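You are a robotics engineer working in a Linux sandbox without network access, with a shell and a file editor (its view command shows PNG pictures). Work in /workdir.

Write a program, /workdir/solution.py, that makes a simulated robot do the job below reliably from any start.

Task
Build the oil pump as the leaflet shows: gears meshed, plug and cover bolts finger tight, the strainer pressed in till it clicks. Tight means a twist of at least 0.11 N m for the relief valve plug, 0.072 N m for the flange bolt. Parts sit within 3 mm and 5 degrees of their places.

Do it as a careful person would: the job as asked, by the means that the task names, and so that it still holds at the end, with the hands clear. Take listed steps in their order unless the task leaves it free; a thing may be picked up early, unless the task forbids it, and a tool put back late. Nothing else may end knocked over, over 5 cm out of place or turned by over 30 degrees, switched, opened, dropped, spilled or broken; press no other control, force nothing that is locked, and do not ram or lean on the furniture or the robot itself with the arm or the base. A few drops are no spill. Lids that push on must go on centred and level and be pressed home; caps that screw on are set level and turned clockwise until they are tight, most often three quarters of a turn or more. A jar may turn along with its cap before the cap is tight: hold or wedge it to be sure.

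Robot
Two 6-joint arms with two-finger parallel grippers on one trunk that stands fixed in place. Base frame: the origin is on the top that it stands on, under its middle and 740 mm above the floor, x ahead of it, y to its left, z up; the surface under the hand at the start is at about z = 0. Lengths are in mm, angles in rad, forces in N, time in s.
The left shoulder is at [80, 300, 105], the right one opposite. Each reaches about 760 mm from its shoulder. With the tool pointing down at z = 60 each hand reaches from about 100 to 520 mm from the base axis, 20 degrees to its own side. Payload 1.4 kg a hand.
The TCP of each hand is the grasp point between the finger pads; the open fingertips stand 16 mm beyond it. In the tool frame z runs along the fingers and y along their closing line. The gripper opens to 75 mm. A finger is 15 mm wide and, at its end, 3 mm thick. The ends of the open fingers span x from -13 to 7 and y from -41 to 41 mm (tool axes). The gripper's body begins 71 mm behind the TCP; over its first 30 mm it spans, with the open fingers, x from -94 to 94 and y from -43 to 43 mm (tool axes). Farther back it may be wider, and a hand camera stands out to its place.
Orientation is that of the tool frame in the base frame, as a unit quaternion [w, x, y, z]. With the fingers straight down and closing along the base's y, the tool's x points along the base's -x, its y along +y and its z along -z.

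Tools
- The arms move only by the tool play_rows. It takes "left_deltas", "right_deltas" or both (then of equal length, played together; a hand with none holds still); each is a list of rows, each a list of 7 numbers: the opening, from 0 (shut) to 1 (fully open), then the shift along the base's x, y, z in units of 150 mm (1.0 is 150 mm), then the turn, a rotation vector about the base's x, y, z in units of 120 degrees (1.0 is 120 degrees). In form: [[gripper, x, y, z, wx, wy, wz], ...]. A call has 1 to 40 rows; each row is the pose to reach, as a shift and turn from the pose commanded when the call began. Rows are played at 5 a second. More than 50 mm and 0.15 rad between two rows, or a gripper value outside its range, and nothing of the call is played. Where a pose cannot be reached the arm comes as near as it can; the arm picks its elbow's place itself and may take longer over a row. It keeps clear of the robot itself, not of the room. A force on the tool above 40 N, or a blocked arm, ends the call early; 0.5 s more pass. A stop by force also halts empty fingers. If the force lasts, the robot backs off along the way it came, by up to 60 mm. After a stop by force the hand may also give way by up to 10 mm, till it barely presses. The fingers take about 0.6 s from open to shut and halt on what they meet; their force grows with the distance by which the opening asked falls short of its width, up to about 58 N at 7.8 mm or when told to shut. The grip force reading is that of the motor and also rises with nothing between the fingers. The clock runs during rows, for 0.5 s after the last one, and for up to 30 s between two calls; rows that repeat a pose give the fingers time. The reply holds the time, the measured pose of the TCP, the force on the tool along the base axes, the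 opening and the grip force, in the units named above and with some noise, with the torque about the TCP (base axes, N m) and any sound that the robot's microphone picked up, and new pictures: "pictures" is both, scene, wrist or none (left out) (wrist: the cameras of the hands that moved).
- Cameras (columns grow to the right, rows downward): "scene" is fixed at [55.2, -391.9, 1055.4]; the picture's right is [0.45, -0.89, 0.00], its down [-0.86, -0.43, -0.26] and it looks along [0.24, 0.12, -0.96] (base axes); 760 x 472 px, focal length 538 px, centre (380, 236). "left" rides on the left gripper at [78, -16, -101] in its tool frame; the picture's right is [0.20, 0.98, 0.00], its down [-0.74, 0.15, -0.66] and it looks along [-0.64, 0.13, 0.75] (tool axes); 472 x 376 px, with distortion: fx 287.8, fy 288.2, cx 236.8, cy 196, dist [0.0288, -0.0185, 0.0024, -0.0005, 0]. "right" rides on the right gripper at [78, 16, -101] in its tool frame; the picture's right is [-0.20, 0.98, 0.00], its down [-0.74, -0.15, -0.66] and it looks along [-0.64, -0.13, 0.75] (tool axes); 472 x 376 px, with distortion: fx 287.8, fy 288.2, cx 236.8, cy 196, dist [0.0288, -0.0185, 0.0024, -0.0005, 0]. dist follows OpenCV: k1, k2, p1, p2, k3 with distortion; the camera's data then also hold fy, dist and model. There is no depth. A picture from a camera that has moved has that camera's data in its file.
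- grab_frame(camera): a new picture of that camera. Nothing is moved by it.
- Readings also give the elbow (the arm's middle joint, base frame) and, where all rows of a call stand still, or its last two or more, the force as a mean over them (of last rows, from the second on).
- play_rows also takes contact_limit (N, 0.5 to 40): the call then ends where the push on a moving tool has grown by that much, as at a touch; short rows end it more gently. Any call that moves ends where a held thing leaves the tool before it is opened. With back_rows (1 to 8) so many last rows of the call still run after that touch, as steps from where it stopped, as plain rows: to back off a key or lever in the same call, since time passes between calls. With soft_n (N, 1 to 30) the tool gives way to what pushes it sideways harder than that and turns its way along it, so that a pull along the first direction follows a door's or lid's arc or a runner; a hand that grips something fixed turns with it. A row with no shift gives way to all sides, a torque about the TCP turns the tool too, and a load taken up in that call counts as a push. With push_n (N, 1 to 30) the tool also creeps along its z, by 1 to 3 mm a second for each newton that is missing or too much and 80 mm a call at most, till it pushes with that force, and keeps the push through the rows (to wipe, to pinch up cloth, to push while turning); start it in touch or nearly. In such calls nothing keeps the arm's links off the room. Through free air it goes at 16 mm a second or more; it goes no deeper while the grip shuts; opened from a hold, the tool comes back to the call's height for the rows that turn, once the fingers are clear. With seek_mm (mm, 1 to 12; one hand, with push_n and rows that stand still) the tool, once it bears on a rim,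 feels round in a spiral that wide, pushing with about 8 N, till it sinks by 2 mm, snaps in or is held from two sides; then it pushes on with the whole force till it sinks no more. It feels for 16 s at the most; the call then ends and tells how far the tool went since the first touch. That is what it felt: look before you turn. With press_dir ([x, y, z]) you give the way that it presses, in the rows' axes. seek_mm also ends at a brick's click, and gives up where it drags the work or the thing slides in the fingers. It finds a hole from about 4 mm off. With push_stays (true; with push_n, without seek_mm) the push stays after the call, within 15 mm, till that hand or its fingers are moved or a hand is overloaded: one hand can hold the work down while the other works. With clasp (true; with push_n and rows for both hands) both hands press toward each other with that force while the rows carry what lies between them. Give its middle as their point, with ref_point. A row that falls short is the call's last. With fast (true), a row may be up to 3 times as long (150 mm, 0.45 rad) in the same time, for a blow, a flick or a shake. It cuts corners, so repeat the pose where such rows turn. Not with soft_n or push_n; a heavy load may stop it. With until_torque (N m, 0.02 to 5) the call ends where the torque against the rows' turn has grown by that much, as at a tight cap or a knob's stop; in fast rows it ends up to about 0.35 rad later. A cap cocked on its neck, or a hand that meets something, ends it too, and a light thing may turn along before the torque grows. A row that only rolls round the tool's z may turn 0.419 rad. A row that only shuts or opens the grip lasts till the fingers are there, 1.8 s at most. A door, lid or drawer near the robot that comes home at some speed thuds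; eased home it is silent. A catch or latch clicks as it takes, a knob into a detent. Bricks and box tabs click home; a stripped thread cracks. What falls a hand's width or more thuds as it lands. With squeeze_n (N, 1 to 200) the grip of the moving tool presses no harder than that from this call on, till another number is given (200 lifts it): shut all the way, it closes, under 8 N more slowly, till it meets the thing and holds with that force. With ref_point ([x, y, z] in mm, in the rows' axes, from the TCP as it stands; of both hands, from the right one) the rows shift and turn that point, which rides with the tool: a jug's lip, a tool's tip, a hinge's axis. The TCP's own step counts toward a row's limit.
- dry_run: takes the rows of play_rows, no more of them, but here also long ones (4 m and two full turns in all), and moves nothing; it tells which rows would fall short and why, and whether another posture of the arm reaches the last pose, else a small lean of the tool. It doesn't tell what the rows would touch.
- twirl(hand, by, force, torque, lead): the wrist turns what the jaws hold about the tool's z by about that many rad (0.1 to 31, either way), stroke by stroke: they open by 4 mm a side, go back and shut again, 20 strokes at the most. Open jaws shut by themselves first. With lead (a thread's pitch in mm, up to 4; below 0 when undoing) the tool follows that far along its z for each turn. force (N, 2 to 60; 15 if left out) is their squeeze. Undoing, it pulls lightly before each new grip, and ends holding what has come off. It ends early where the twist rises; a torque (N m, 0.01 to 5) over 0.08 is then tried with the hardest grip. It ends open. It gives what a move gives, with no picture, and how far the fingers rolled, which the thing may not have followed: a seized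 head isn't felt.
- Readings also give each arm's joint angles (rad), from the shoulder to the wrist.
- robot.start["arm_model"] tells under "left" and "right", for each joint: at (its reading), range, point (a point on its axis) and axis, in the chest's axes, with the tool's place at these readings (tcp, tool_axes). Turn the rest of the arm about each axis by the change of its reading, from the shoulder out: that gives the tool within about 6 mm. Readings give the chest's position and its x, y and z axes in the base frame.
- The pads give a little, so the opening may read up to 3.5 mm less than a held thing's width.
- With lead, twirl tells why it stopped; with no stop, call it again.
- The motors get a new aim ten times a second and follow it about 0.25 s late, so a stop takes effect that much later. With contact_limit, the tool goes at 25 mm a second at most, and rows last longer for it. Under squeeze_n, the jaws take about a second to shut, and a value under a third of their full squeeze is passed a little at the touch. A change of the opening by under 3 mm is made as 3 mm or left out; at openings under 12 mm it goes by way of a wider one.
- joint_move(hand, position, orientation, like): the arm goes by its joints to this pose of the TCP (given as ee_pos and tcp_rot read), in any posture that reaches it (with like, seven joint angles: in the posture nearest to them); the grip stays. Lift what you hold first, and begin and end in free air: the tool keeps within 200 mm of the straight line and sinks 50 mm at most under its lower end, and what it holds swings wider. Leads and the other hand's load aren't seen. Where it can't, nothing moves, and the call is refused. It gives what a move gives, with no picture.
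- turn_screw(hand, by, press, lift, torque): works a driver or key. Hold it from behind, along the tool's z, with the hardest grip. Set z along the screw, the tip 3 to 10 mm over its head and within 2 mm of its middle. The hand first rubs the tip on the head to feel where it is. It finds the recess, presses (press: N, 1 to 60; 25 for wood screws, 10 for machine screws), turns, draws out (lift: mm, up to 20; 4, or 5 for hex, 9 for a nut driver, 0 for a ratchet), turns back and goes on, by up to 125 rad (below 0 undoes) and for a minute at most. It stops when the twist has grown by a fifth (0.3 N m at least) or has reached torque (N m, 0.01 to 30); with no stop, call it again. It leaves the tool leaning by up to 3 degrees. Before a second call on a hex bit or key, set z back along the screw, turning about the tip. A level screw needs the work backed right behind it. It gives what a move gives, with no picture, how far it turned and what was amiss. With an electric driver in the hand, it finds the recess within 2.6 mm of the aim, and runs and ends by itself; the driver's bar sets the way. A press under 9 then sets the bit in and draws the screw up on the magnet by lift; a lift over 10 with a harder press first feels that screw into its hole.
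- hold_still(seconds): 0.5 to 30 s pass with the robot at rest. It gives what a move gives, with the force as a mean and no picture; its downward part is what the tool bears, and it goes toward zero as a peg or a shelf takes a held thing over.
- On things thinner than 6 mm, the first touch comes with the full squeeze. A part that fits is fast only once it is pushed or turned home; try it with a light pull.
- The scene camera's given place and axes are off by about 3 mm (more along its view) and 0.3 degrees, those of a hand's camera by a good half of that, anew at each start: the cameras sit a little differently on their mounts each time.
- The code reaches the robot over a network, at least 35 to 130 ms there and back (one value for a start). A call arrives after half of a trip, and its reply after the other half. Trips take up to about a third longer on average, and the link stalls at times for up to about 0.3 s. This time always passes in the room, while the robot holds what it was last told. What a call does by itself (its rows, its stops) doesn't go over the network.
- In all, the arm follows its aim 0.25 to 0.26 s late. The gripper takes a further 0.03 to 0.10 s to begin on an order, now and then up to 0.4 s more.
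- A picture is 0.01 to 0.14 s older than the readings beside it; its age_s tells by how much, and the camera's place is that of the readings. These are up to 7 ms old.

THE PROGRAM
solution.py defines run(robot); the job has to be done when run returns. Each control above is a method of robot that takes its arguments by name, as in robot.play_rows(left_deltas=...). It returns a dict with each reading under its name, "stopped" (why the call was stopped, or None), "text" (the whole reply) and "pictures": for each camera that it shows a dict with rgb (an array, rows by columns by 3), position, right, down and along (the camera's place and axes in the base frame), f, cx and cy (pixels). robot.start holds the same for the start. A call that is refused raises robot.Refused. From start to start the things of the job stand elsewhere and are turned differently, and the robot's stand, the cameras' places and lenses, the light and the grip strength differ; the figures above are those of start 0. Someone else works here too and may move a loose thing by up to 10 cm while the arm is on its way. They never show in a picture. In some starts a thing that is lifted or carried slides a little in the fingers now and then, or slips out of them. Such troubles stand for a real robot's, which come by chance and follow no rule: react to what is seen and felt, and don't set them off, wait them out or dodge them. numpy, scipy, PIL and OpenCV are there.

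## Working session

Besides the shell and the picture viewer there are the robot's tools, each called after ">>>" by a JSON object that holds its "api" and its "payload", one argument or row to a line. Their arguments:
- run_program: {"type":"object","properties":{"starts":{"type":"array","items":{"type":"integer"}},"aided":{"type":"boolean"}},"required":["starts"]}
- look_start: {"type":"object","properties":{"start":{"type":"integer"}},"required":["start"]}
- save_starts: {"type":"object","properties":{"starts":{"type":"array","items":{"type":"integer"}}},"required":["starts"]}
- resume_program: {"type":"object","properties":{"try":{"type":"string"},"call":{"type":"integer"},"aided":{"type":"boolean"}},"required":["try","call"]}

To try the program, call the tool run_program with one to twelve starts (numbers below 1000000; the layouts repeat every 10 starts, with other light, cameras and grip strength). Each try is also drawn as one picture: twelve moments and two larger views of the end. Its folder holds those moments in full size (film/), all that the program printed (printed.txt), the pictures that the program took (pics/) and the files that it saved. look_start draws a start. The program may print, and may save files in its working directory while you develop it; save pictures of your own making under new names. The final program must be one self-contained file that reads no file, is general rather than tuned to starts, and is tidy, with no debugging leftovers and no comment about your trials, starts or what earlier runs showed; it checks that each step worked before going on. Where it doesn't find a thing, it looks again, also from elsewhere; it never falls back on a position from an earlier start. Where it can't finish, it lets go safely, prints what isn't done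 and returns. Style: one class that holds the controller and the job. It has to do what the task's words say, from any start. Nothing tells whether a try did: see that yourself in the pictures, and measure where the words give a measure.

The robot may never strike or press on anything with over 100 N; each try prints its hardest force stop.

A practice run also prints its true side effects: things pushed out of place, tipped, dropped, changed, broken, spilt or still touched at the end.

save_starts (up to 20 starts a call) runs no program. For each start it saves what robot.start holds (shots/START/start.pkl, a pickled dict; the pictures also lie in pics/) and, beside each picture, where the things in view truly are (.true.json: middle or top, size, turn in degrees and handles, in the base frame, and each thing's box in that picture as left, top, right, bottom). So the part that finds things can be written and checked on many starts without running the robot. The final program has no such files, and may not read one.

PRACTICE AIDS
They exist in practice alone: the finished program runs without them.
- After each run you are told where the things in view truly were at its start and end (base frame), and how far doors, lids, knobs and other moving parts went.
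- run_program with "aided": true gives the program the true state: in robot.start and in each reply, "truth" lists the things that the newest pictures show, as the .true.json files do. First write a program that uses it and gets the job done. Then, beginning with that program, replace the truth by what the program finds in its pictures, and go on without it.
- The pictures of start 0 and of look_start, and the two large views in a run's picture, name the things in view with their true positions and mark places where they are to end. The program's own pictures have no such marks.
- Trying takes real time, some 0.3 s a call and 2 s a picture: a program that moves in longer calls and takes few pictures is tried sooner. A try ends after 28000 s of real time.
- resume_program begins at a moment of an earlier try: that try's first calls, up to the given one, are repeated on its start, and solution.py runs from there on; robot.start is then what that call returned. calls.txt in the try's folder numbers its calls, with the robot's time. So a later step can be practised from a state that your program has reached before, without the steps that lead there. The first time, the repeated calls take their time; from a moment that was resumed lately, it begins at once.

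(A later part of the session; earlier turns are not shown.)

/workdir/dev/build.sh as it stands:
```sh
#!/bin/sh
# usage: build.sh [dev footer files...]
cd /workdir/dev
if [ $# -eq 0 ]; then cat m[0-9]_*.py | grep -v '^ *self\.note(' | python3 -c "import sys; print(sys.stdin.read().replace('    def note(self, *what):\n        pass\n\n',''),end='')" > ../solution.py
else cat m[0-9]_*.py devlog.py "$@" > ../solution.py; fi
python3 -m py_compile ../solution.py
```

```bash
cd /workdir/dev && ./build.sh && wc -l ../solution.py && awk 'length>120' ../solution.py | wc -l && grep -n "note(\|debug\|truth\|open(\|pickle" ../solution.py; cp ../solution.py old/final_b.py; cat m4_job.py
```

```text
1733 ../solution.py
0

# ---------------------------------------------------------------- grips

# For each part: its width in the fingers, how high the fingertips come on it, the turn that leaves it the same,
# the tilts (degrees) at which it rests firmly on a level top, and others at which it may be found.
GRIPS = {"spindle": (12, 33, 0, (0, 90), ()), "drive gear": (40.2, 42, PITCH, (90,), (0, 62, 180)),
         "idler gear": (40.2, 15, PITCH, (0,), (90,)), "plunger": (15.7, 13, 0, (0, 90), ()),
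         "spring": (13.7, 15, 0, (0, 90), ()), "plug": (22, 11, np.pi / 3, (0, 90), (70, 180)),
         "dowel": (10, 11, 0, (0, 90), ()), "cover": (28, 10, 2 * np.pi, (0,), ()),
         "bolt": (13, 20.4, np.pi / 3, (74, 104), (0, 180)), "strainer": (57, 58, 0, (71,), (0, 180))}
# The parts whose two ends are alike.
REVERSIBLE = ("spindle", "idler gear", "plunger", "spring", "dowel")
LEANS = rad(np.r_[-150:-50:10, -50:-24:5, -18, -12, -6, 0, 7, 14, 20:51:5, 60:151:10])
TIP, PAD = (2.5, 0, 16), np.array([2.0, 0, 12.5])
HOPELESS = 400
# How ill a grip suits the work on the pump, by its lean (degrees).
LEAN_FAULTS = [-56, -50, -15, 0, 40, 50, 60, 61], [HOPELESS, 70, 8, 0, 10, 30, 70, HOPELESS]


def corners_of(kind):
    return np.concatenate([piece["corners"] for piece in bulk(PARTS[kind])])


def size_of(kind):
    return np.ptp(corners_of(kind), axis=0).max() / 2


def middle_of(kind):
    return (corners_of(kind).min(0) + corners_of(kind).max(0)) / 2


def colour_of(kind):
    return next(piece["colour"] for piece in PARTS[kind] if "colour" in piece)


def plainness(kind, view, model, where, screens, share):
    """How plainly a part shows at a pose: by the share of its edges found, its colour and how much is in sight."""
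    shown, whole = (len(showing(view, model, where, some)[0]) for some in (screens, []))
    framed = in_picture(view, project(view, carry(where, model["inside"]))).mean()
    return np.sqrt(framed * shown / (whole + 1)) * (share + 0.4 * stands_out(view, model, where, colour_of(kind)))


def any_pose(kind, looks, centre, ground):
    """Seeks a part within 20 mm of a point, however it is turned, in several looks at once.

    It has to rest on the ground's solids, not in them. Returns the best (score, pose).
    """
    def index(offsets):
        return np.round(offsets / 2).astype(int) @ [91 * 91, 91, 1]

    def unlikely(turn, places):
        arms, middles = corners @ turn[:3, :3].T, index(places - centre + 90)
        core, skin = (gaps.take(index(size * arms)[:, None] + middles, mode="clip") for size in (0.5, 1))
        return 0.6 * (core < -3).mean(0) + np.clip((skin.min(0) - 4) / 30, 0, 0.3)

    model, steps = shape(moved(PARTS[kind], pose(-middle_of(kind)))), np.arange(-20, 21, 2)
    corners, space = (corners_of(kind) - middle_of(kind))[::3], centre + grid(*[np.arange(-90, 91, 2)] * 3)
    gaps = np.minimum(clearance(space, 0, ground, 15.0), space[:, 2]).astype(np.float32)
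    places, across, cells = centre + grid(steps, steps, steps), pose(grid(1.3 * steps, 1.3 * steps, [0])), []
    for _, base, _ in looks:
        seen = carry(base, np.r_[[centre], places])
        cells.append((seen[1:, :2] / seen[1:, 2:] * seen[0, 2] - seen[0, :2])[:, ::-1] / 2.6 + 10)
    guesses, found = [], []
    for turns in attitudes(kind):
        alike = []
        for turn in turns:
            total = -len(looks) * unlikely(turn, places)
            for (view, base, screens), cell in zip(looks, cells):
                middle = base @ pose(centre) @ turn
                scores = appraise(view, model, middle, across @ middle, screens[:1], 2)
                total += read(scores.reshape(21, 21, 1), cell)[:, 0]
            alike.append((total.max(), pose(places[total.argmax()]) @ turn))
        guesses += sorted(alike, key=lambda guess: -guess[0])[:5]
    for _, guess in guesses:
        at, share, _ = refine(looks, model, guess, guess, [4, 4, 4, 0.15, 0.15, 0.2], (6, 4, 3, 2, 1.5, 1.5))
        scores = [plainness(kind, view, model, base @ at, screens, share) for view, base, screens in looks]
        score = (np.mean(scores) + np.median(scores)) / 2 - unlikely(at, at[None, :3, 3])[0]
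        found.append((score, at @ pose(-middle_of(kind))))
    return max(found, key=lambda one: one[0])


def grip_axis(kind):
    return np.array([*(BOSS if kind == "cover" else (0, 0)), GRIPS[kind][1]])


def grips_on(kind, turns):
    """Tool poses that hold a part, in its own axes, by lean and turn; the last two leans take it by its ends.

    Also gives for each lean the width held, and how ill it suits the work on the pump.
    """
    tall, tips = corners_of(kind)[:, 2].max(), np.array([(FRONT, 16), *FINGER[:2, 1::-1]]) - PAD[::2]
    downs = np.c_[np.sin(LEANS), np.cos(LEANS)] @ tips.T
    ceilings = np.where(abs(LEANS) > rad(115), tall - 0.8 + downs.min(1), np.inf)
    heights = np.minimum(GRIPS[kind][1] + np.minimum(downs.max(1), 5.8), ceilings)
    by_ends = pose([0, 0, tall / 2], np.outer([1, -1], [np.pi / 2, 0, 0]))
    grips = np.r_[flat(0, 0, heights) @ heading(0, LEANS), by_ends]
    faults = np.interp(np.degrees(LEANS), *LEAN_FAULTS)
    return (flat(*grip_axis(kind)[:2], 0, turns) @ (grips @ pose(-PAD))[:, None],
            np.r_[[GRIPS[kind][0]] * len(LEANS), tall, tall][:, None], np.r_[faults, [HOPELESS] * 2][:, None])


def other_end(kind):
    """The turn that puts a part's top where its foot was."""
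    return pose([0, 0, corners_of(kind)[:, 2].max() + corners_of(kind)[:, 2].min()], [np.pi, 0, 0])


def attitudes(kind):
    """Tilt by tilt, the turns that cover all the ways in which a part can lean."""
    period, most = GRIPS[kind][2], 20 if kind == "cover" else 90 if kind in REVERSIBLE else 180
    spins = np.linspace(0, period, max(int(period / 0.18), 1), endpoint=False)
    for tilt in rad(np.arange(0, most + 1, 10)):
        ways = np.linspace(0, 2 * np.pi, 1 + int(32 * np.sin(tilt)), endpoint=False)
        tilts = pose(turn=tilt * np.c_[-np.sin(ways), np.cos(ways), 0 * ways])
        yield (tilts[:, None] @ flat(0, 0, 0, spins)).reshape(-1, 4, 4)


def resting(kind, tilt):
    """The pose of a part that rests, tilted so far, with its middle over the origin."""
    turn = pose(turn=[0, rad(tilt), 0]) @ flat(0, 0, 0, GRIPS[kind][2] / 2 if tilt % 180 else 0)
    corners = carry(turn, corners_of(kind))
    return pose(-np.r_[(corners.min(0) + corners.max(0))[:2] / 2, corners[:, 2].min()]) @ turn


# ---------------------------------------------------------------- the job

ROW_UNITS = np.array([150, 150, 150] + [rad(120)] * 3)
ROCKING = np.array([-0.016, -0.024, -0.008])
CONVINCING = 0.5
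# How far a thing may be from where it is thought: before calibration, standing on the bench, just after a look.
UNSURE = [30, 30, 15, 0.06, 0.06, 0.2]
ON_BENCH = [15, 15, 3, 0.013, 0.013, 0.3]
STEADY = [1.5, 1.5, 0.8, 0.005, 0.005, 0.02]
# The same for a part: firm in the fingers, straight or aslant, after it has slid in them, and in its hole.
HELD = [1.0, 0.6, 0.25, 0.008, 0.02, 0.05]
HELD_ASLANT = [0.3, 0.6, 0.6, 0.008, 0.02, 0.05]
SLID = [1.5, 0.6, 1.0, 0.015, 0.1, 0.05]
SOCKETED = [0.3, 0.3, 0.2, 0.003, 0.003, 1]
# Rounds of views over the bench: the hand's distance from the base, its height, its lean and its bearings.
ROUNDS = [(240, 190, 14, (-14, 14, 42)), (310, 190, 20, (-20, 10, 40, 62)), (150, 160, 0, (60, 30))]
# The part of the bench that is searched, and the heights of the tops on which a fallen part can lie.
AREA, TOPS = ((40, 770), (-620, 240)), (0, 8, BLOCK_TOP, FLOOR, DECK, DECK + LID)
# The leaflet's steps: the part, its axis on the pump, and the heights of its foot at the hole's mouth,
# when it is let go and at home.
STEPS = [("spindle", IDLER_AXIS, FLOOR, 37, 28),
         ("drive gear", DRIVE_AXIS, FLOOR, 33, 18),
         ("idler gear", IDLER_AXIS, DECK, 60, FLOOR),
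         ("plunger", TOWER, DECK, 62, 15),
         ("spring", TOWER, DECK, 60, 37),
         ("plug", TOWER, DECK, DECK, 64),
         *[("dowel", at, DECK, 64, 60) for at in DOWEL_HOLES],
         ("cover", (0, 0), DECK + 8, DECK, DECK),
         *[("bolt", at, DECK + LID, DECK, 64) for at in BOLT_HOLES],
         ("strainer", BOSS, DECK + BOSS_TOP, 86, 84)]
# For each thread: its pitch, and the twist above friction (N m) that it is brought to.
THREADS = {"plug": (1.5, 0.25), "bolt": (1.25, 0.33)}
# Where a part is aimed beside its hole, one try after the other.
FEELING = [(0, 0), (0, 0), (-1.5, 0), (1.5, 0), (0, 1.3), (0, -1.3), (-3, 0), (3, 0)]


def need(condition, trouble):
    if not condition:
        raise RuntimeError(trouble)


class PumpBuilder:
    """Moves the right arm, keeps track of every thing and works through the leaflet.

    A stand is whatever carries parts: the pump, a block, the hand, or the spot under a loose part.
    Each part notes the stand that it is on (None if it is lost), its pose there, and whether it is out of any hole.
    """

    def __init__(self, robot):
        self.robot, self.state = robot, robot.start
        self.chain = chain_of(robot.start, "right")
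        self.hub = self.chain["points"][0, :2]
        self.body = shape(MAST + [prism(disc(74, *self.hub * [1, side], 16), 0, 165) for side in (1, -1)])
        picture = robot.start["pictures"]["right"]
        self.mount = inv(self.reading()) @ frame(picture["position"], [picture[k] for k in ("right", "down", "along")])
        self.offsets, self.bench, self.white, self.view = np.zeros(6), 0.0, None, None
        self.aim, self.doubt, self.opening, self.clicked = self.angles(), 0.5, 75.0, False
        self.stands, self.shunned = {}, []
        self.parts = [dict(kind=kind, on=block, at=pose(place), loose=False, holes=[(block, pose(place), BLOCK_TOP)])
                      for block in STOCK for kind, place, _ in STOCK[block]]
        self.parts += [dict(kind=kind, on=kind, at=pose(), loose=True, holes=[]) for kind in ("idler gear", "cover")]

    # ------------------------------------------------------------ where the arm is and can be

    def reading(self):
        turn = Rotation.from_quat(np.roll(self.state["right_tcp_rot"], -1))
        return pose(self.state["right_ee_pos"], turn.as_rotvec())

    def angles(self):
        return inverse(self.chain, self.reading(), np.array(self.state["right_joint angles"])[JOINTS])[0]

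    def width(self):
        return self.state["right_gripper_width"]

    def tool_at(self, angles):
        """Where the tool truly is at these joint readings."""
        return forward(self.chain, angles + self.offsets)[0]

    def tool(self):
        return self.tool_at(self.angles())

    def bearing(self, where):
        return np.arctan2(where[..., 1, 3] - self.hub[1], where[..., 0, 3] - self.hub[0])

    def solve(self, goals):
        """Joint readings for true tool pose(s), and by how much they miss."""
        seed = np.tile(self.chain["at"] * [0, 1, 1, 1, 1, 0], goals.shape[:-2] + (1,))
        seed[..., 0] = self.bearing(goals)
        return inverse(self.chain, goals, seed, self.offsets)

    def gaps(self, centres, radii):
        """How far balls stay from the bench, the robot's own body and every known thing."""
        gaps = np.minimum(centres[..., 2] - radii - self.bench, clearance(centres, radii, self.body))
        for stand, where in self.stands.items():
            if self.pieces(stand):
                solids, wary = shape(bulk(self.pieces(stand))), 8 if stand == "leaflet" else 0
                gaps = np.minimum(gaps, clearance(carry(inv(where), centres), radii + wary, solids))
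        return gaps

    def room(self, angles, widths, load=True):
        """How far hand, load and forearm stay from everything at these joint readings, with a margin sideways."""
        tools, _, joints = forward(self.chain, angles + self.offsets)
        spread = np.broadcast_to(widths, angles.shape[:-1])[..., None, None] * HAND[:, 4:] * tools[..., None, :3, 1]
        forearm = joints[..., 2:3, :] + np.array([[0.5], [0.75], [1.0]]) * (joints[..., 3:4, :] - joints[..., 2:3, :])
        solids = bulk(self.pieces("hand")) if load else []
        held = np.concatenate([np.zeros((0, 3))] + [solid["corners"][::3] for solid in solids])
        hand = carry(tools, HAND[:, :3]) + spread
        centres = np.concatenate([hand, forearm, joints[..., 4:, :], carry(tools, held)], -2)
        return self.gaps(centres + [0, 0, 2], np.r_[HAND[:, 3], [50] * 5, np.zeros(len(held))] + 2).min(-1)

    def strain(self, goals, widths, above, margin=1):
        """How awkward each tool pose is, with the pose some way above it; those that led to trouble count more."""
        widths, total = np.broadcast_to(widths, goals.shape[:-2]), 12 * abs(goals[..., 2, 1])
        for tool in self.shunned:
            total += 16 * np.exp(-((difference(goals, tool) / [70, 70, 70, 0.5, 0.5, 0.5]) ** 2).sum(-1))
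        total[(goals[..., 2, 2] > -0.5) | (widths > 75)] = HOPELESS
        for poses in (goals, pose([0, 0, above]) @ goals):
            left = total < HOPELESS
            if left.any():
                angles, miss = self.solve(poses[left])
                spare = np.minimum(angles - self.chain["low"], self.chain["high"] - angles).min(1)
                total[left] += (40 * miss + 150 * np.maximum(0.1 - spare, 0) + 1.2 * abs(angles[:, 5])
                                + 7 * np.maximum(0.9 - angles[:, 2], 0) + 120 * np.maximum(-0.7 - angles[:, 1], 0))
                angles, left = angles[total[left] < HOPELESS], total < HOPELESS
                room = self.room(angles, widths[left], False)
                total[left] += 25 * np.maximum(-room - 1.5, 0) + np.maximum(margin - room, 0)
        return np.minimum(total, HOPELESS)

    # ------------------------------------------------------------ moving

    def play(self, path, opening=None, look=False, **limits):
        """Runs through joint readings, five a second. Tells whether nothing stopped it."""
        self.opening = self.opening if opening is None else float(np.clip(opening, 0, 75))
        path = np.r_[path, [path[-1]] * 2] if look else path
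        for first in range(0, len(path), 40):
            some = path[first:first + 40]
            steps = difference(forward(self.chain, some)[0], forward(self.chain, self.aim)[0]) / ROW_UNITS
            pictures = "wrist" if look and first + 40 >= len(path) else "none"
            self.state = self.robot.play_rows(right_deltas=[[self.opening / 75] + row for row in steps.tolist()],
                                              pictures=pictures, **limits)
            self.aim = some[-1]
            self.clicked |= "snap" in str(self.state.get("heard"))
            stopped = self.state["stopped"] or "out of reach" in self.state["text"]
            if stopped:
                self.aim, self.doubt = self.angles(), 0.9
                break
        if look:
            self.take_in((self.state["pictures"] or self.robot.grab_frame(camera="right")["pictures"])["right"])
        for part in self.parts:
            if part["on"] == "hand" and (self.width() < 0.6 * part["width"] or "left the tool" in str(stopped)):
< truncated lines 276-314 >
...f best < 100:
                break
        arrived = self.play(self.pace(path, 30 if self.pieces("hand") else 44), opening, **options)
        need(arrived or (opening == 75 and not self.state["stopped"]), "the hand met something")

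    def line(self, goal, step):
        """Tool poses on the straight way to a goal."""
        start = self.tool_at(self.aim)
        change = difference(goal, start)
        shares = np.linspace(0, 1, 2 + int(norm(change * LEVER) / step))[1:, None]
        return pose(start[:3, 3] + shares * change[:3], shares * change[3:]) @ pose(-start[:3, 3]) @ start

    def steer(self, goals, pivot, rocking, **options):
        """Follows tool poses while rocking about a point on the tool, which keeps the joints from sticking."""
        sizes = np.broadcast_to(rocking, len(goals)) * (-1) ** np.arange(len(goals))
        turns = np.outer(sizes, carry(flat(0, 0, 0, self.bearing(goals[0])), [ROCKING])[0])
        points = carry(goals, [pivot])[:, 0]
        return self.play(self.solve(pose(points, turns) @ pose(-points) @ goals)[0], **options)

    def glide(self, goals, pivot=TIP, **options):
        """Follows tool poses through free air, comes to rest at the last and learns how far the arm trails."""
        rocking = np.r_[np.full(len(goals), 0.7), np.linspace(1.5, 0, 9)]
        need(self.steer(np.r_[goals, [goals[-1]] * 9], pivot, rocking, **options), "the hand met something")
        if self.bears():
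            need(self.tool()[2, 3] < goals[-1, 2, 3] + 4, "the hand rests on something")
        else:
            self.aim = self.aim + self.doubt * (self.angles() - self.aim)
            self.doubt = max(0.2, self.doubt / 2)

    def bears(self):
        return self.state["right_force"][2] > 13

    def settle(self, goal, within=np.inf, pivot=TIP, step=5, **options):
        """Goes straight to a pose, again and again while the tool rests too far from it."""
        for again in range(6):
            self.glide(self.line(goal, step), pivot, **options)
            if norm(difference(self.tool(), goal)[:3]) < within * (1 + again / 8) or self.bears():
                break

    def rise(self, height, step=7, rocking=0, **options):
        return self.steer(self.line(pose([0, 0, height]) @ self.tool_at(self.aim), step), TIP, rocking, **options)

    def park_left(self):
        """Draws the idle hand back beside its own base."""
        base = chain_of(self.robot.start, "left")["points"][0]
        shift = (base + [150, 90, 0] - self.state["left_ee_pos"]) * [1, 1, 0]
        rows = [[1.0, *(shift * share / 150).tolist(), 0.0, 0.0, 0.0] for share in np.linspace(0, 1, 13)[1:]]
        self.state = self.robot.play_rows(left_deltas=rows, pictures="none")

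    # ------------------------------------------------------------ seeing

    def take_in(self, picture):
        self.view = develop(picture, self.white)
        self.white = self.view["white"]
        self.view.update(angles=self.angles(), width=self.width())

    def camera(self, view):
        return self.tool_at(view["angles"]) @ self.mount

    def seen(self, where):
        """A pose in the axes of the newest view."""
        return inv(self.camera(self.view)) @ where

    def part(self, kind):
        return next(part for part in self.parts if part["kind"] == kind)

    def where(self, part):
        return (self.tool() if part["on"] == "hand" else self.stands[part["on"]]) @ part["at"]

    def pieces(self, stand, but=None):
        """A stand with the parts that it carries."""
        parts = [part for part in self.parts if part["on"] == stand]
        own = list(STANDS.get(stand, []))
        if stand == "pump":
            own += SEAM if any(part["kind"] == "cover" and not part["loose"] for part in parts) else OPEN_DECK
        return own + [piece for part in parts if part is not but for piece in moved(PARTS[part["kind"]], part["at"])]

    def screens(self, view, but=None):
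        """What may hide things in a view: the gripper, its load and the known stands."""
        hand, back = gripper(view["width"]) + (self.pieces("hand") if but != "hand" else []), inv(self.camera(view))
        stands = [(shape(bulk(self.pieces(stand))), back @ where)
                  for stand, where in self.stands.items() if stand != but and self.pieces(stand)]
        return [(shape(bulk(hand)), inv(self.mount))] + stands

    def match(self, view, stand, guess, slack, spread, but=None):
        """The pose of a stand in one view, sought `slack` mm around a guess, and how well it shows."""
        doubtful = bulk(moved(PARTS[but["kind"]], but["at"])) if but else []
        model, screens, camera = shape(self.pieces(stand, but) + doubtful), self.screens(view, stand), self.camera(view)
        prior = start = inv(camera) @ guess
        size = max(norm(model["points"][:, :2], axis=1).max(), 2 * slack)
        while slack > 1:
            steps, pixels = np.linspace(-slack, slack, 9), slack / 4 * view["focal"][0] / norm(prior[:3, 3])
            poses = start @ flat(*grid(steps, steps, steps[1::3] / 2, steps[1:-1] / size).T)
            start = poses[rate(view, model, start, poses, screens, max(0.6 * pixels, 0.8)).argmax()]
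            slack /= 4
        fit, share, count = refine([(view, pose(), screens)], model, start, prior, spread)
        return camera @ fit, share * min(1, count / (60 if stand in STANDS else 30))

    def see(self, stand, slack=0, but=None):
        """Brings a stand's pose up to date from the newest picture. Tells whether it shows there."""
        guess, spread = self.stands[stand], ON_BENCH if slack else STEADY
        best = least = 0.38 if stand in STANDS else CONVINCING
        guess = flat(*guess[:3, 3], yaw_of(guess)) if slack else guess
        for reach in (slack, 16) if slack else (1.5, 5):
            where, share = self.match(self.view, stand, guess, reach, spread, but)
            if stand in PARTS:
                # A small thing's size tells little of its distance: go also by its top and by its last place.
                ray = where[:3, 3] - self.camera(self.view)[:3, 3]
                trust = np.array([2, 2, 2] if slack < 10 else [15, 15, 2]) ** -2.0
                by_size = (GRIPS[stand][0] / 2 + size_of(stand)) / 0.3
                where[:3, 3] -= ray * ((where - guess)[:3, 3] * trust @ ray) / (ray * trust @ ray + by_size ** 2)
                share += 0.2 * stands_out(self.view, shape(self.pieces(stand)), self.seen(where), colour_of(stand))
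            if share > best:
                best, self.stands[stand] = share, where
            self.note("see", stand, share, difference(where, guess))
            if best > 0.62:
                break
        return best > least

    def see_part(self, part, spread, shifts=((0, 0, 0, 0, 0, 0),), least=0.0):
        """Fits one part's pose on its stand, from the likeliest of some shifts about the point where it is gripped.

        Tells how well it shows; the pose is kept only if that is above `least`.
        """
        view, stand, middle = self.view, part["on"], pose(grip_axis(part["kind"]))
        base = inv(self.mount) if stand == "hand" else self.seen(self.stands[stand])
        others = bulk(self.pieces(stand, part))
        if stand == "hand":
            view = blanked(view, shape(self.pieces("pump")), self.seen(self.stands["pump"]), self.screens(view, "pump"))
        screens = self.screens(view, stand) + ([(shape(others), base)] if others else [])
        model, prior = shape(moved(PARTS[part["kind"]], inv(middle))), base @ part["at"] @ middle
        poses = prior @ nudge(shifts)
        scores = rate(view, model, prior, poses, screens) - 0.004 * norm(np.array(shifts)[:, :3], axis=1)
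        start = poses[scores.argmax()]
        fit, share, count = refine([(view, pose(), screens)], model, start, prior, spread, (3, 2, 1.5, 1.5))
        share *= min(1, count / 20)
        if stand != "hand":
            share += 0.2 * max(stands_out(view, model, fit, colour_of(part["kind"])), 0)
        if share > least:
            part["at"] = inv(base) @ fit @ inv(middle)
        self.note("part", part["kind"], share, twist(inv(prior) @ fit), count)
        return share

    def note(self, *what):
        pass

    def look_at(self, place, spot=(10, 0, 75), away=()):
        """Takes a picture with a place at some spot before the fingers, from another side than in some views."""
        def sight(cameras):
            return (cameras[..., :3, 3] - place) / norm(cameras[..., :3, 3] - place, axis=-1, keepdims=True)

        rolls, leans = grid(rad([0, -35, 35, -70, 70]), rad([-10, 0, 10, 20, 30, 40, 50])).T
        goals = pose(place) @ heading(self.bearing(pose(place)) + rolls, leans) @ pose(-np.array(spot))
        sights, first = sight(goals @ self.mount), 12 if self.gaps(place[None], 0)[0] > 0 else 36
        blocked = (self.gaps(place + sights[:, None] * np.arange(first, 150, 8)[:, None], 4) < 0).any(1)
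        costs = self.strain(goals, 75, 5, 20) + 8 * abs(leans) + 35 * blocked
        costs += sum(30 * np.maximum(1 - norm(sights - sight(self.camera(view)), axis=1) / 0.7, 0) for view in away)
        self.travel(goals[costs.argmin()], 75, look=True)

    def look_around(self, radius, height, lean, bearings):
        views = []
        for bearing in rad(bearings):
            place = self.hub + radius * np.array([np.cos(bearing), np.sin(bearing)])
            self.travel(pose([*place, height]) @ heading(bearing, rad(lean)), 75, look=True)
            views.append(self.view)
        return views

    def glances(self, centre, count=18):
        """Yields views of the bench, each of the spots least seen so far that lie nearest to a place."""
        spots = grid(*[np.arange(*span, 20) for span in AREA], [self.bench + 8])
        apart = norm(spots[:, None, :2] - spots[:, :2], axis=-1)
        within = (abs(norm(spots[:, :2] - self.hub, axis=1) - 410) < 310) & (self.gaps(spots + [0, 0, 75], 0) > 0)
        wanted = within * (40 + norm(spots[:, :2] - centre[:2], axis=1)) ** -3
        away = []
        for _ in range(count):
            target = ((apart < 70) @ wanted).argmax()
            self.look_at(spots[target], (-25, 0, 140), away)
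            away = [self.view]
            yield self.view
            points = carry(inv(self.camera(self.view)), spots)
            seen = in_sight(self.view, points, 380, 15)
            for model, where in self.screens(self.view):
                seen &= ~hidden(points, model, where, 3)
            wanted *= np.where(seen, 0.03, np.where(apart[target] < 70, 0.4, 1))

    # ------------------------------------------------------------ getting to know the bench

    def find(self, stand, views, centre=(380, -180), reach=420, spread=ON_BENCH):
        """Seeks an upright stand anywhere in some views. Tells whether it is now known."""
        self.stands.pop(stand, None)
        for view in views:
            view["camera"] = pose([0, 0, -self.bench]) @ self.camera(view)
            view["free"] = unhidden(view, self.screens(view))
        model = shape(self.pieces(stand))
        size = norm(model["points"][:, :2], axis=1).max()
        cell = 1.5 if size < 30 else 2.5
        turns = np.arange(0, PITCH if stand == "idler gear" else 2 * np.pi, max(1.3 * cell / size, 0.04))
        best = CONVINCING
        for _, guess in sweep(views, model, centre, reach, cell, turns):
            guess = pose([0, 0, self.bench]) @ guess
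            seen = [len(showing(v, model, inv(self.camera(v)) @ guess, self.screens(v, stand))[0])
                    / norm((inv(self.camera(v)) @ guess)[:3, 3]) for v in views]
            where, share = self.match(views[np.argmax(seen)], stand, guess, 6, spread)
            if share > best:
                best, self.stands[stand] = share, where
        self.note("found", stand, best, self.stands.get(stand, pose())[:3, 3])
        return best > CONVINCING

    def seek(self, stand, centre=(380, -180)):
        """Looks all over the bench for a stand whose place is not known."""
        need(any(self.find(stand, [view]) for view in self.glances(centre)), f"the {stand} is not to be seen")

    def fit_mount(self, views):
        """Finds the camera's true place from the outline of the open fingers."""
        model, given, places = shape(gripper(views[0]["width"])), inv(self.mount), []
        poses = given @ pose(grid(*[np.arange(-9, 9.1, 1.5)] * 3))
        start = poses[sum(rate(view, model, given, poses, []) for view in views[:3]).argmax()]
        for view in views:
            places.append(inv(refine([(view, pose(), [])], model, start, given, [5, 5, 5, 1e-5, 1e-5, 1e-5])[0])[:3, 3])
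        self.mount[:3, 3] = np.median(places, axis=0)

    def fit_joints(self, view, sightings):
        """Adds the pump in a view to the sightings, and finds the joints' offsets from all of them."""
        def misses(x):
            pumps = forward(self.chain, angles + np.r_[0, x[:5]])[0] @ self.mount @ seen @ pose([0, 0, DECK])
            return np.r_[(difference(pumps, flat(*x[5:]) @ pose([0, 0, DECK])) * LEVER).ravel(), x[:5] / 0.04, x[7] / 8]

        pump = self.stands["pump"]
        where, share = self.match(view, "pump", pump, 24, UNSURE)
        sighting = inv(self.camera(view)) @ where
        if share > 0.7 and len(showing(view, shape(OPEN_DECK), sighting, self.screens(view, "pump"))[0]) > 130:
            sightings.append((view["angles"], sighting))
            angles, seen = map(np.array, zip(*sightings))
            first = np.r_[self.offsets[1:], pump[:3, 3], yaw_of(pump)]
            x = least_squares(misses, first, loss="soft_l1", x_scale="jac").x
            self.offsets, self.bench, self.stands["pump"] = np.r_[0, x[:5]], x[7], flat(*x[5:])

    def survey(self):
        """Calibrates the camera and the joints on the pump, and finds everything else."""
        views, sightings = self.look_around(*ROUNDS[0]), []
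        self.fit_mount(views)
        more = (view for way in ROUNDS[1:] for view in self.look_around(*way))
        found = any(self.find("pump", [view], spread=UNSURE) for view in itertools.chain(views[::-1], more))
        need(found, "the pump is not to be seen")
        pump = self.stands["pump"]
        for roll, lean in ((0, 25), (50, 25), (70, 0), (0, 5), (-70, 0), (-50, 25)):
            yaw = self.bearing(pump) + rad(roll)
            self.travel(flat(*pump[:2, 3], 130, yaw) @ pose([25, 0, 0]) @ heading(0, rad(lean)), look=True)
            self.fit_joints(self.view, sightings)
        views += self.look_around(*ROUNDS[1]) + self.look_around(*ROUNDS[2])
        for view in views:
            self.fit_joints(view, sightings)
        self.note("calibrated", len(sightings), np.degrees(self.offsets[1:]), self.bench, self.mount[:3, 3])
        need(len(sightings) > 3, "the pump does not show well enough")
        for stand in ("bolt block", "parts block", "leaflet", "cover", "idler gear"):
            self.find(stand, views)
```

```bash
cd /workdir && cmp solution.py dev/old/final_b.py && python3 -c "import solution; print('ok')"
```

```text
ok
```

>>> {"api": "run_program", "payload": {
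  "starts": [301,302,303,304,305,306,308,309,311,312,317,320]
}}

```text
start 301: the program ran to its end; ended at 1974 s after 584 calls; force stops 0; side effects: none; picture: runs/038_start301/film.png
truly, at the start (base frame, mm): idler spindle middle [192.0, -140.0, 30.0], turned -70.0 degrees; drive gear middle [173.0, -88.0, 33.0], turned -70.0 degrees; idler gear middle [254.0, 32.0, 13.0], turned -20.0 degrees; relief plunger middle [209.0, -187.0, 25.0], turned -70.0 degrees; relief spring middle [155.0, -207.0, 25.0], turned -70.0 degrees; pump cover middle [553.0, -171.0, 13.0], turned -40.0 degrees; relief valve plug middle [515.0, -346.0, 27.0], turned -39.0 degrees; oil strainer middle [579.0, -402.0, 44.0], turned -39.0 degrees; flange bolt middle [471.0, -385.0, 25.0], turned -39.0 degrees; flange bolt middle [502.0, -410.0, 25.0], turned -22.0 degrees; flange bolt middle [533.0, -435.0, 25.0], turned -5.0 degrees; flange bolt middle [564.0, -460.0, 25.0], turned 12.0 degrees; pump leaflet middle [600.0, 26.0, 133.0], turned -42.0 degrees; wide parts block middle [164.0, -145.0, 11.0], turned -70.0 degrees; bolt block middle [538.0, -397.0, 11.0], turned -39.0 degrees
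truly, at the end (base frame, mm): pump cover middle [364.0, -152.0, 85.0], turned -45.0 degrees; relief valve plug middle [422.0, -210.0, 74.0], turned -112.0 degrees; oil strainer middle [353.0, -163.0, 119.0], turned -2.0 degrees; flange bolt middle [412.0, -161.0, 77.0], turned -41.0 degrees; flange bolt middle [316.0, -144.0, 77.0], turned -25.0 degrees; flange bolt middle [373.0, -200.0, 77.0], turned -43.0 degrees; flange bolt middle [356.0, -104.0, 77.0], turned 37.0 degrees; wide parts block middle [165.0, -144.0, 11.0], turned -70.0 degrees; bolt block middle [542.0, -398.0, 11.0], turned -38.0 degrees

start 302: the program ran to its end; ended at 1845 s after 554 calls; force stops 0; side effects: none; picture: runs/038_start302/film.png
truly, at the start (base frame, mm): idler spindle middle [203.0, -118.0, 30.0], turned -75.0 degrees; drive gear middle [189.0, -65.0, 33.0], turned -75.0 degrees; idler gear middle [276.0, 128.0, 13.0], turned -54.0 degrees; relief plunger middle [216.0, -166.0, 25.0], turned -75.0 degrees; relief spring middle [160.0, -181.0, 25.0], turned -75.0 degrees; pump cover middle [642.0, -222.0, 13.0], turned -42.0 degrees; dowel middle [133.0, -80.0, 24.0], turned -75.0 degrees; dowel middle [146.0, -128.0, 24.0], turned -75.0 degrees; relief valve plug middle [440.0, -353.0, 27.0], turned -29.0 degrees; oil strainer middle [513.0, -397.0, 44.0], turned -29.0 degrees; flange bolt middle [403.0, -399.0, 25.0], turned -29.0 degrees; flange bolt middle [438.0, -419.0, 25.0], turned -12.0 degrees; flange bolt middle [473.0, -438.0, 25.0], turned 5.0 degrees; flange bolt middle [508.0, -457.0, 25.0], turned 22.0 degrees; bolt block middle [472.0, -399.0, 11.0], turned -29.0 degrees; pump leaflet middle [532.0, 93.0, 133.0], turned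 -47.0 degrees
truly, at the end (base frame, mm): idler gear middle [376.0, -164.0, 59.0], turned -112.0 degrees; pump cover middle [363.0, -152.0, 85.0], turned -45.0 degrees; dowel middle [399.0, -143.0, 70.0], turned -124.0 degrees; relief valve plug middle [422.0, -210.0, 74.0], turned -40.0 degrees; oil strainer middle [352.0, -163.0, 119.0], turned 8.0 degrees; flange bolt middle [412.0, -161.0, 77.0], turned -27.0 degrees; flange bolt middle [316.0, -144.0, 77.0], turned 38.0 degrees; flange bolt middle [373.0, -200.0, 77.0], turned 7.0 degrees; flange bolt middle [356.0, -104.0, 77.0], turned 125.0 degrees; bolt block middle [473.0, -400.0, 11.0], turned -28.0 degrees; wide parts block middle [176.0, -120.0, 11.0], turned -75.0 degrees; pump leaflet middle [532.0, 93.0, 133.0], turned -47.0 degrees

start 303: the program ran to its end; ended at 1790 s after 545 calls; force stops 0; side effects: none; picture: runs/038_start303/film.png
truly, at the start (base frame, mm): idler spindle middle [186.0, -115.0, 30.0], turned -61.0 degrees; drive gear middle [160.0, -66.0, 33.0], turned -61.0 degrees; idler gear middle [308.0, 31.0, 13.0], turned -21.0 degrees; relief plunger middle [211.0, -158.0, 25.0], turned -61.0 degrees; relief spring middle [160.0, -186.0, 25.0], turned -61.0 degrees; pump cover middle [562.0, -174.0, 13.0], turned -56.0 degrees; dowel middle [109.0, -95.0, 24.0], turned -61.0 degrees; dowel middle [133.0, -138.0, 24.0], turned -61.0 degrees; relief valve plug middle [550.0, -327.0, 27.0], turned -40.0 degrees; oil strainer middle [614.0, -383.0, 44.0], turned -40.0 degrees; flange bolt middle [506.0, -365.0, 25.0], turned -40.0 degrees; flange bolt middle [537.0, -391.0, 25.0], turned -23.0 degrees; flange bolt middle [567.0, -416.0, 25.0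], turned -6.0 degrees; flange bolt middle [598.0, -442.0, 25.0], turned 11.0 degrees; pump leaflet middle [560.0, 79.0, 133.0], turned -44.0 degrees; wide parts block middle [160.0, -124.0, 11.0], turned -61.0 degrees
truly, at the end (base frame, mm): pump cover middle [364.0, -152.0, 85.0], turned -45.0 degrees; dowel middle [399.0, -143.0, 70.0], turned -145.0 degrees; relief valve plug middle [422.0, -210.0, 74.0], turned -40.0 degrees; oil strainer middle [353.0, -164.0, 119.0], turned 1.0 degrees; flange bolt middle [412.0, -161.0, 77.0], turned -115.0 degrees; flange bolt middle [316.0, -144.0, 77.0], turned -23.0 degrees; flange bolt middle [373.0, -200.0, 77.0], turned -41.0 degrees; flange bolt middle [356.0, -104.0, 77.0], turned 34.0 degrees; wide parts block middle [160.0, -123.0, 11.0], turned -61.0 degrees; bolt block middle [577.0, -380.0, 11.0], turned -38.0 degrees

start 304: the program ran to its end; ended at 1725 s after 526 calls; force stops 0; side effects: none; picture: runs/038_start304/film.png
truly, at the start (base frame, mm): idler spindle middle [199.0, -149.0, 30.0], turned -64.0 degrees; drive gear middle [175.0, -100.0, 33.0], turned -64.0 degrees; idler gear middle [404.0, 150.0, 13.0], turned -44.0 degrees; relief plunger middle [221.0, -194.0, 25.0], turned -64.0 degrees; relief spring middle [168.0, -219.0, 25.0], turned -64.0 degrees; pump cover middle [588.0, -193.0, 13.0], turned -51.0 degrees; relief valve plug middle [421.0, -359.0, 27.0], turned -27.0 degrees; oil strainer middle [495.0, -399.0, 44.0], turned -27.0 degrees; flange bolt middle [386.0, -406.0, 25.0], turned -27.0 degrees; flange bolt middle [422.0, -424.0, 25.0], turned -10.0 degrees; flange bolt middle [457.0, -442.0, 25.0], turned 7.0 degrees; flange bolt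 middle [493.0, -460.0, 25.0], turned 24.0 degrees; bolt block middle [454.0, -403.0, 11.0], turned -27.0 degrees; wide parts block middle [172.0, -157.0, 11.0], turned -64.0 degrees; pump leaflet middle [623.0, 4.0, 133.0], turned -46.0 degrees
truly, at the end (base frame, mm): idler gear middle [375.0, -164.0, 59.0], turned -21.0 degrees; pump cover middle [364.0, -152.0, 85.0], turned -45.0 degrees; dowel middle [399.0, -143.0, 70.0], turned -123.0 degrees; relief valve plug middle [422.0, -210.0, 74.0], turned -40.0 degrees; oil strainer middle [353.0, -163.0, 119.0], turned 12.0 degrees; flange bolt middle [412.0, -161.0, 77.0], turned -43.0 degrees; flange bolt middle [316.0, -144.0, 77.0], turned 39.0 degrees; flange bolt middle [373.0, -200.0, 77.0], turned 49.0 degrees; flange bolt middle [356.0, -104.0, 77.0], turned 27.0 degrees; bolt block middle [457.0, -405.0, 11.0], turned -26.0 degrees; wide parts block middle [173.0, -157.0, 11.0], turned -64.0 degrees

start 305: the program ran to its end; ended at 1766 s after 527 calls; force stops 0; side effects: none; picture: runs/038_start305/film.png
truly, at the start (base frame, mm): idler spindle middle [172.0, -107.0, 30.0], turned -68.0 degrees; drive gear middle [152.0, -56.0, 33.0], turned -68.0 degrees; idler gear middle [248.0, 62.0, 13.0], turned -37.0 degrees; relief plunger middle [191.0, -153.0, 25.0], turned -68.0 degrees; relief spring middle [137.0, -175.0, 25.0], turned -68.0 degrees; pump cover middle [558.0, -288.0, 13.0], turned -15.0 degrees; dowel middle [98.0, -77.0, 24.0], turned -68.0 degrees; dowel middle [117.0, -124.0, 24.0], turned -68.0 degrees; relief valve plug middle [473.0, -403.0, 27.0], turned -41.0 degrees; oil strainer middle [535.0, -461.0, 44.0], turned -41.0 degrees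; flange bolt middle [427.0, -441.0, 25.0], turned -41.0 degrees; flange bolt middle [457.0, -467.0, 25.0], turned -24.0 degrees; flange bolt middle [488.0, -493.0, 25.0], turned -7.0 degrees; flange bolt middle [518.0, -519.0, 25.0], turned 10.0 degrees; pump leaflet middle [585.0, 35.0, 133.0], turned -44.0 degrees; bolt block middle [494.0, -455.0, 11.0], turned -41.0 degrees
truly, at the end (base frame, mm): pump cover middle [364.0, -152.0, 85.0], turned -45.0 degrees; dowel middle [399.0, -143.0, 70.0], turned -38.0 degrees; relief valve plug middle [422.0, -210.0, 74.0], turned -40.0 degrees; oil strainer middle [352.0, -163.0, 119.0], turned 10.0 degrees; flange bolt middle [412.0, -161.0, 77.0], turned -38.0 degrees; flange bolt middle [316.0, -144.0, 77.0], turned -24.0 degrees; flange bolt middle [373.0, -200.0, 77.0], turned -40.0 degrees; flange bolt middle [356.0, -104.0, 77.0], turned 33.0 degrees; bolt block middle [496.0, -456.0, 11.0], turned -40.0 degrees; wide parts block middle [145.0, -112.0, 11.0], turned -68.0 degrees

start 306: the program ran to its end; ended at 1795 s after 525 calls; force stops 0; side effects: none; picture: runs/038_start306/film.png
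truly, at the start (base frame, mm): idler spindle middle [179.0, -110.0, 30.0], turned -40.0 degrees; drive gear middle [137.0, -74.0, 33.0], turned -40.0 degrees; idler gear middle [265.0, 89.0, 13.0], turned -16.0 degrees; relief plunger middle [217.0, -142.0, 25.0], turned -40.0 degrees; relief spring middle [180.0, -186.0, 25.0], turned -40.0 degrees; pump cover middle [589.0, -203.0, 13.0], turned -43.0 degrees; dowel middle [99.0, -119.0, 24.0], turned -40.0 degrees; dowel middle [138.0, -151.0, 24.0], turned -40.0 degrees; relief valve plug middle [448.0, -329.0, 27.0], turned -38.0 degrees; oil strainer middle [513.0, -385.0, 44.0], turned -38.0 degrees; flange bolt middle [404.0, -369.0, 25.0], turned -38.0 degrees; flange bolt middle [436.0, -393.0, 25.0], turned -21.0 degrees; flange bolt middle [467.0, -418.0, 25.0], turned -4.0 degrees; flange bolt middle [498.0, -443.0, 25.0], turned 13.0 degrees; bolt block middle [472.0, -380.0, 11.0], turned -38.0 degrees; pump leaflet middle [547.0, 95.0, 133.0], turned -44.0 degrees
truly, at the end (base frame, mm): idler gear middle [376.0, -163.0, 59.0], turned -67.0 degrees; pump cover middle [365.0, -152.0, 85.0], turned -45.0 degrees; dowel middle [399.0, -143.0, 70.0], turned -51.0 degrees; relief valve plug middle [422.0, -210.0, 74.0], turned -123.0 degrees; oil strainer middle [353.0, -163.0, 119.0], turned -8.0 degrees; flange bolt middle [412.0, -161.0, 77.0], turned -112.0 degrees; flange bolt middle [373.0, -200.0, 77.0], turned 32.0 degrees; bolt block middle [475.0, -382.0, 11.0], turned -38.0 degrees; wide parts block middle [157.0, -128.0, 11.0], turned -41.0 degrees; pump leaflet middle [547.0, 95.0, 133.0], turned -44.0 degrees

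start 308: the program ran to its end; ended at 1934 s after 589 calls; force stops 0; side effects: none; picture: runs/038_start308/film.png
truly, at the start (base frame, mm): idler spindle middle [187.0, 5.0, 30.0], turned -44.0 degrees; drive gear middle [147.0, 43.0, 33.0], turned -44.0 degrees; idler gear middle [317.0, -21.0, 13.0], turned -41.0 degrees; relief plunger middle [223.0, -30.0, 25.0], turned -44.0 degrees; relief spring middle [183.0, -72.0, 25.0], turned -44.0 degrees; pump cover middle [645.0, -192.0, 13.0], turned -45.0 degrees; dowel middle [107.0, 1.0, 24.0], turned -44.0 degrees; dowel middle [143.0, -34.0, 24.0], turned -44.0 degrees; relief valve plug middle [512.0, -361.0, 27.0], turned -31.0 degrees; oil strainer middle [583.0, -408.0, 44.0], turned -31.0 degrees; flange bolt middle [473.0, -406.0, 25.0], turned -31.0 degrees; flange bolt middle [507.0, -426.0, 25.0], turned -14.0 degrees; flange bolt middle [541.0, -447.0, 25.0], turned 3.0 degrees; flange bolt middle [575.0, -468.0, 25.0], turned 20.0 degrees; pump leaflet middle [528.0, 118.0, 133.0], turned -42.0 degrees; bolt block middle [541.0, -409.0, 11.0], turned -31.0 degrees
truly, at the end (base frame, mm): pump cover middle [364.0, -152.0, 85.0], turned -45.0 degrees; dowel middle [399.0, -143.0, 70.0], turned -49.0 degrees; relief valve plug middle [422.0, -210.0, 74.0], turned 80.0 degrees; oil strainer middle [352.0, -163.0, 119.0], turned 8.0 degrees; flange bolt middle [412.0, -161.0, 77.0], turned -111.0 degrees; flange bolt middle [373.0, -200.0, 77.0], turned 1.0 degrees; bolt block middle [544.0, -409.0, 11.0], turned -30.0 degrees; wide parts block middle [165.0, -10.0, 11.0], turned -44.0 degrees; pump leaflet middle [528.0, 118.0, 133.0], turned -42.0 degrees

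start 309: the program ran to its end; ended at 1777 s after 537 calls; force stops 0; side effects: none; picture: runs/038_start309/film.png
truly, at the start (base frame, mm): idler spindle middle [188.0, -116.0, 30.0], turned -77.0 degrees; drive gear middle [176.0, -62.0, 33.0], turned -77.0 degrees; idler gear middle [191.0, 45.0, 13.0], turned -35.0 degrees; relief plunger middle [200.0, -164.0, 25.0], turned -77.0 degrees; relief spring middle [143.0, -177.0, 25.0], turned -77.0 degrees; pump cover middle [549.0, -169.0, 13.0], turned -46.0 degrees; dowel middle [119.0, -75.0, 24.0], turned -77.0 degrees; dowel middle [131.0, -124.0, 24.0], turned -77.0 degrees; relief valve plug middle [568.0, -336.0, 27.0], turned -42.0 degrees; oil strainer middle [629.0, -395.0, 44.0], turned -42.0 degrees; flange bolt middle [522.0, -372.0, 25.0], turned -42.0 degrees; flange bolt middle [552.0, -399.0, 25.0], turned -25.0 degrees; flange bolt middle [581.0, -426.0, 25.0], turned -8.0 degrees; flange bolt middle [611.0, -453.0, 25.0], turned 9.0 degrees; pump leaflet middle [553.0, 93.0, 133.0], turned -46.0 degrees; wide parts block middle [160.0, -117.0, 11.0], turned -77.0 degrees
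truly, at the end (base frame, mm): pump cover middle [364.0, -152.0, 85.0], turned -45.0 degrees; dowel middle [399.0, -143.0, 70.0], turned -145.0 degrees; relief valve plug middle [422.0, -210.0, 74.0], turned -40.0 degrees; oil strainer middle [353.0, -163.0, 119.0], turned 0.0 degrees; flange bolt middle [412.0, -161.0, 77.0], turned -108.0 degrees; flange bolt middle [316.0, -144.0, 77.0], turned -25.0 degrees; flange bolt middle [373.0, -200.0, 77.0], turned 15.0 degrees; flange bolt middle [356.0, -104.0, 77.0], turned -27.0 degrees; wide parts block middle [161.0, -116.0, 11.0], turned -77.0 degrees; bolt block middle [592.0, -389.0, 11.0], turned -41.0 degrees

start 311: the program ran to its end; ended at 1782 s after 535 calls; force stops 0; side effects: none; picture: runs/038_start311/film.png
truly, at the start (base frame, mm): idler spindle middle [192.0, -140.0, 30.0], turned -70.0 degrees; drive gear middle [173.0, -88.0, 33.0], turned -70.0 degrees; idler gear middle [254.0, 32.0, 13.0], turned -20.0 degrees; relief plunger middle [209.0, -187.0, 25.0], turned -70.0 degrees; relief spring middle [155.0, -207.0, 25.0], turned -70.0 degrees; pump cover middle [553.0, -171.0, 13.0], turned -40.0 degrees; dowel middle [118.0, -108.0, 24.0], turned -70.0 degrees; dowel middle [136.0, -155.0, 24.0], turned -70.0 degrees; relief valve plug middle [515.0, -346.0, 27.0], turned -39.0 degrees; oil strainer middle [579.0, -402.0, 44.0], turned -39.0 degrees; flange bolt middle [471.0, -385.0, 25.0], turned -39.0 degrees; flange bolt middle [502.0, -410.0, 25.0], turned -22.0 degrees; flange bolt middle [533.0, -435.0, 25.0], turned -5.0 degrees; flange bolt middle [564.0, -460.0, 25.0], turned 12.0 degrees; pump leaflet middle [600.0, 26.0, 133.0], turned -42.0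 degrees; wide parts block middle [164.0, -145.0, 11.0], turned -70.0 degrees
truly, at the end (base frame, mm): pump cover middle [364.0, -152.0, 85.0], turned -45.0 degrees; dowel middle [399.0, -143.0, 70.0], turned -146.0 degrees; relief valve plug middle [422.0, -210.0, 74.0], turned -39.0 degrees; oil strainer middle [353.0, -163.0, 119.0], turned -7.0 degrees; flange bolt middle [412.0, -161.0, 77.0], turned -104.0 degrees; flange bolt middle [316.0, -144.0, 77.0], turned -33.0 degrees; flange bolt middle [373.0, -200.0, 77.0], turned -37.0 degrees; wide parts block middle [165.0, -143.0, 11.0], turned -70.0 degrees; bolt block middle [541.0, -398.0, 11.0], turned -38.0 degrees

start 312: the program ran to its end; ended at 1752 s after 526 calls; force stops 0; side effects: none; picture: runs/038_start312/film.png
truly, at the start (base frame, mm): idler spindle middle [203.0, -118.0, 30.0], turned -75.0 degrees; drive gear middle [189.0, -65.0, 33.0], turned -75.0 degrees; idler gear middle [276.0, 128.0, 13.0], turned -54.0 degrees; relief plunger middle [216.0, -166.0, 25.0], turned -75.0 degrees; relief spring middle [160.0, -181.0, 25.0], turned -75.0 degrees; pump cover middle [642.0, -222.0, 13.0], turned -42.0 degrees; dowel middle [133.0, -80.0, 24.0], turned -75.0 degrees; dowel middle [146.0, -128.0, 24.0], turned -75.0 degrees; relief valve plug middle [440.0, -353.0, 27.0], turned -29.0 degrees; oil strainer middle [513.0, -397.0, 44.0], turned -29.0 degrees; flange bolt middle [403.0, -399.0, 25.0], turned -29.0 degrees; flange bolt middle [438.0, -419.0, 25.0], turned -12.0 degrees; flange bolt middle [473.0, -438.0, 25.0], turned 5.0 degrees; flange bolt middle [508.0, -457.0, 25.0], turned 22.0 degrees; bolt block middle [472.0, -399.0, 11.0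], turned -29.0 degrees; pump leaflet middle [532.0, 93.0, 133.0], turned -47.0 degrees
truly, at the end (base frame, mm): idler gear middle [375.0, -164.0, 59.0], turned -112.0 degrees; pump cover middle [364.0, -152.0, 85.0], turned -45.0 degrees; dowel middle [399.0, -143.0, 70.0], turned -103.0 degrees; relief valve plug middle [422.0, -210.0, 74.0], turned -40.0 degrees; oil strainer middle [353.0, -163.0, 119.0], turned 10.0 degrees; flange bolt middle [412.0, -161.0, 77.0], turned -25.0 degrees; flange bolt middle [316.0, -144.0, 77.0], turned 35.0 degrees; flange bolt middle [373.0, -200.0, 77.0], turned 5.0 degrees; bolt block middle [473.0, -400.0, 11.0], turned -28.0 degrees; wide parts block middle [176.0, -119.0, 11.0], turned -75.0 degrees; pump leaflet middle [532.0, 93.0, 133.0], turned -47.0 degrees

start 317: the simulator could not run this start; take another

start 320: the simulator could not run this start; take another
```

```bash
cd /workdir; for s in 301 302 303 304 305 306 308 309 311 312; do echo "== $s: $(wc -c < runs/038_start$s/printed.txt) bytes"; cat runs/038_start$s/printed.txt; done; cd dev; python3 t43.py 038 301 302 303 304 305; cp ../v/a.png ../v/a1.png; python3 t43.py 038 306 308 309 311 312; cp ../v/a.png ../v/a2.png
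```

```text
== 301: 0 bytes
== 302: 0 bytes
== 303: 0 bytes
== 304: 0 bytes
== 305: 0 bytes
== 306: 0 bytes
== 308: 0 bytes
== 309: 0 bytes
== 311: 0 bytes
== 312: 0 bytes
301 bore [64, 75] visits end [113, 124, 134, 143, 165, 172, 187, 209, 231, 243]
302 bore [55, 66] visits end [86, 96, 104, 114, 138, 145, 160, 185, 207, 219]
303 bore [63, 75] visits end [95, 104, 114, 122, 144, 151, 166, 188, 210, 224]
304 bore [56, 66] visits end [86, 95, 108, 118, 140, 147, 162, 184, 206, 216]
305 bore [53, 64] visits end [86, 95, 104, 113, 136, 143, 158, 180, 202, 221]
306 bore [53, 63] visits end [73, 82, 93, 101, 111, 134, 141, 156, 179, 202, 215]
308 bore [57, 68] visits end [112, 120, 129, 139, 161, 168, 183, 206, 230, 244]
309 bore [55, 65] visits end [72, 85, 95, 104, 113, 135, 142, 157, 180, 202, 215]
311 bore [53, 64] visits end [86, 94, 102, 112, 135, 144, 159, 182, 206, 220]
312 bore [56, 66] visits end [86, 96, 104, 114, 136, 143, 158, 182, 204, 215]
```

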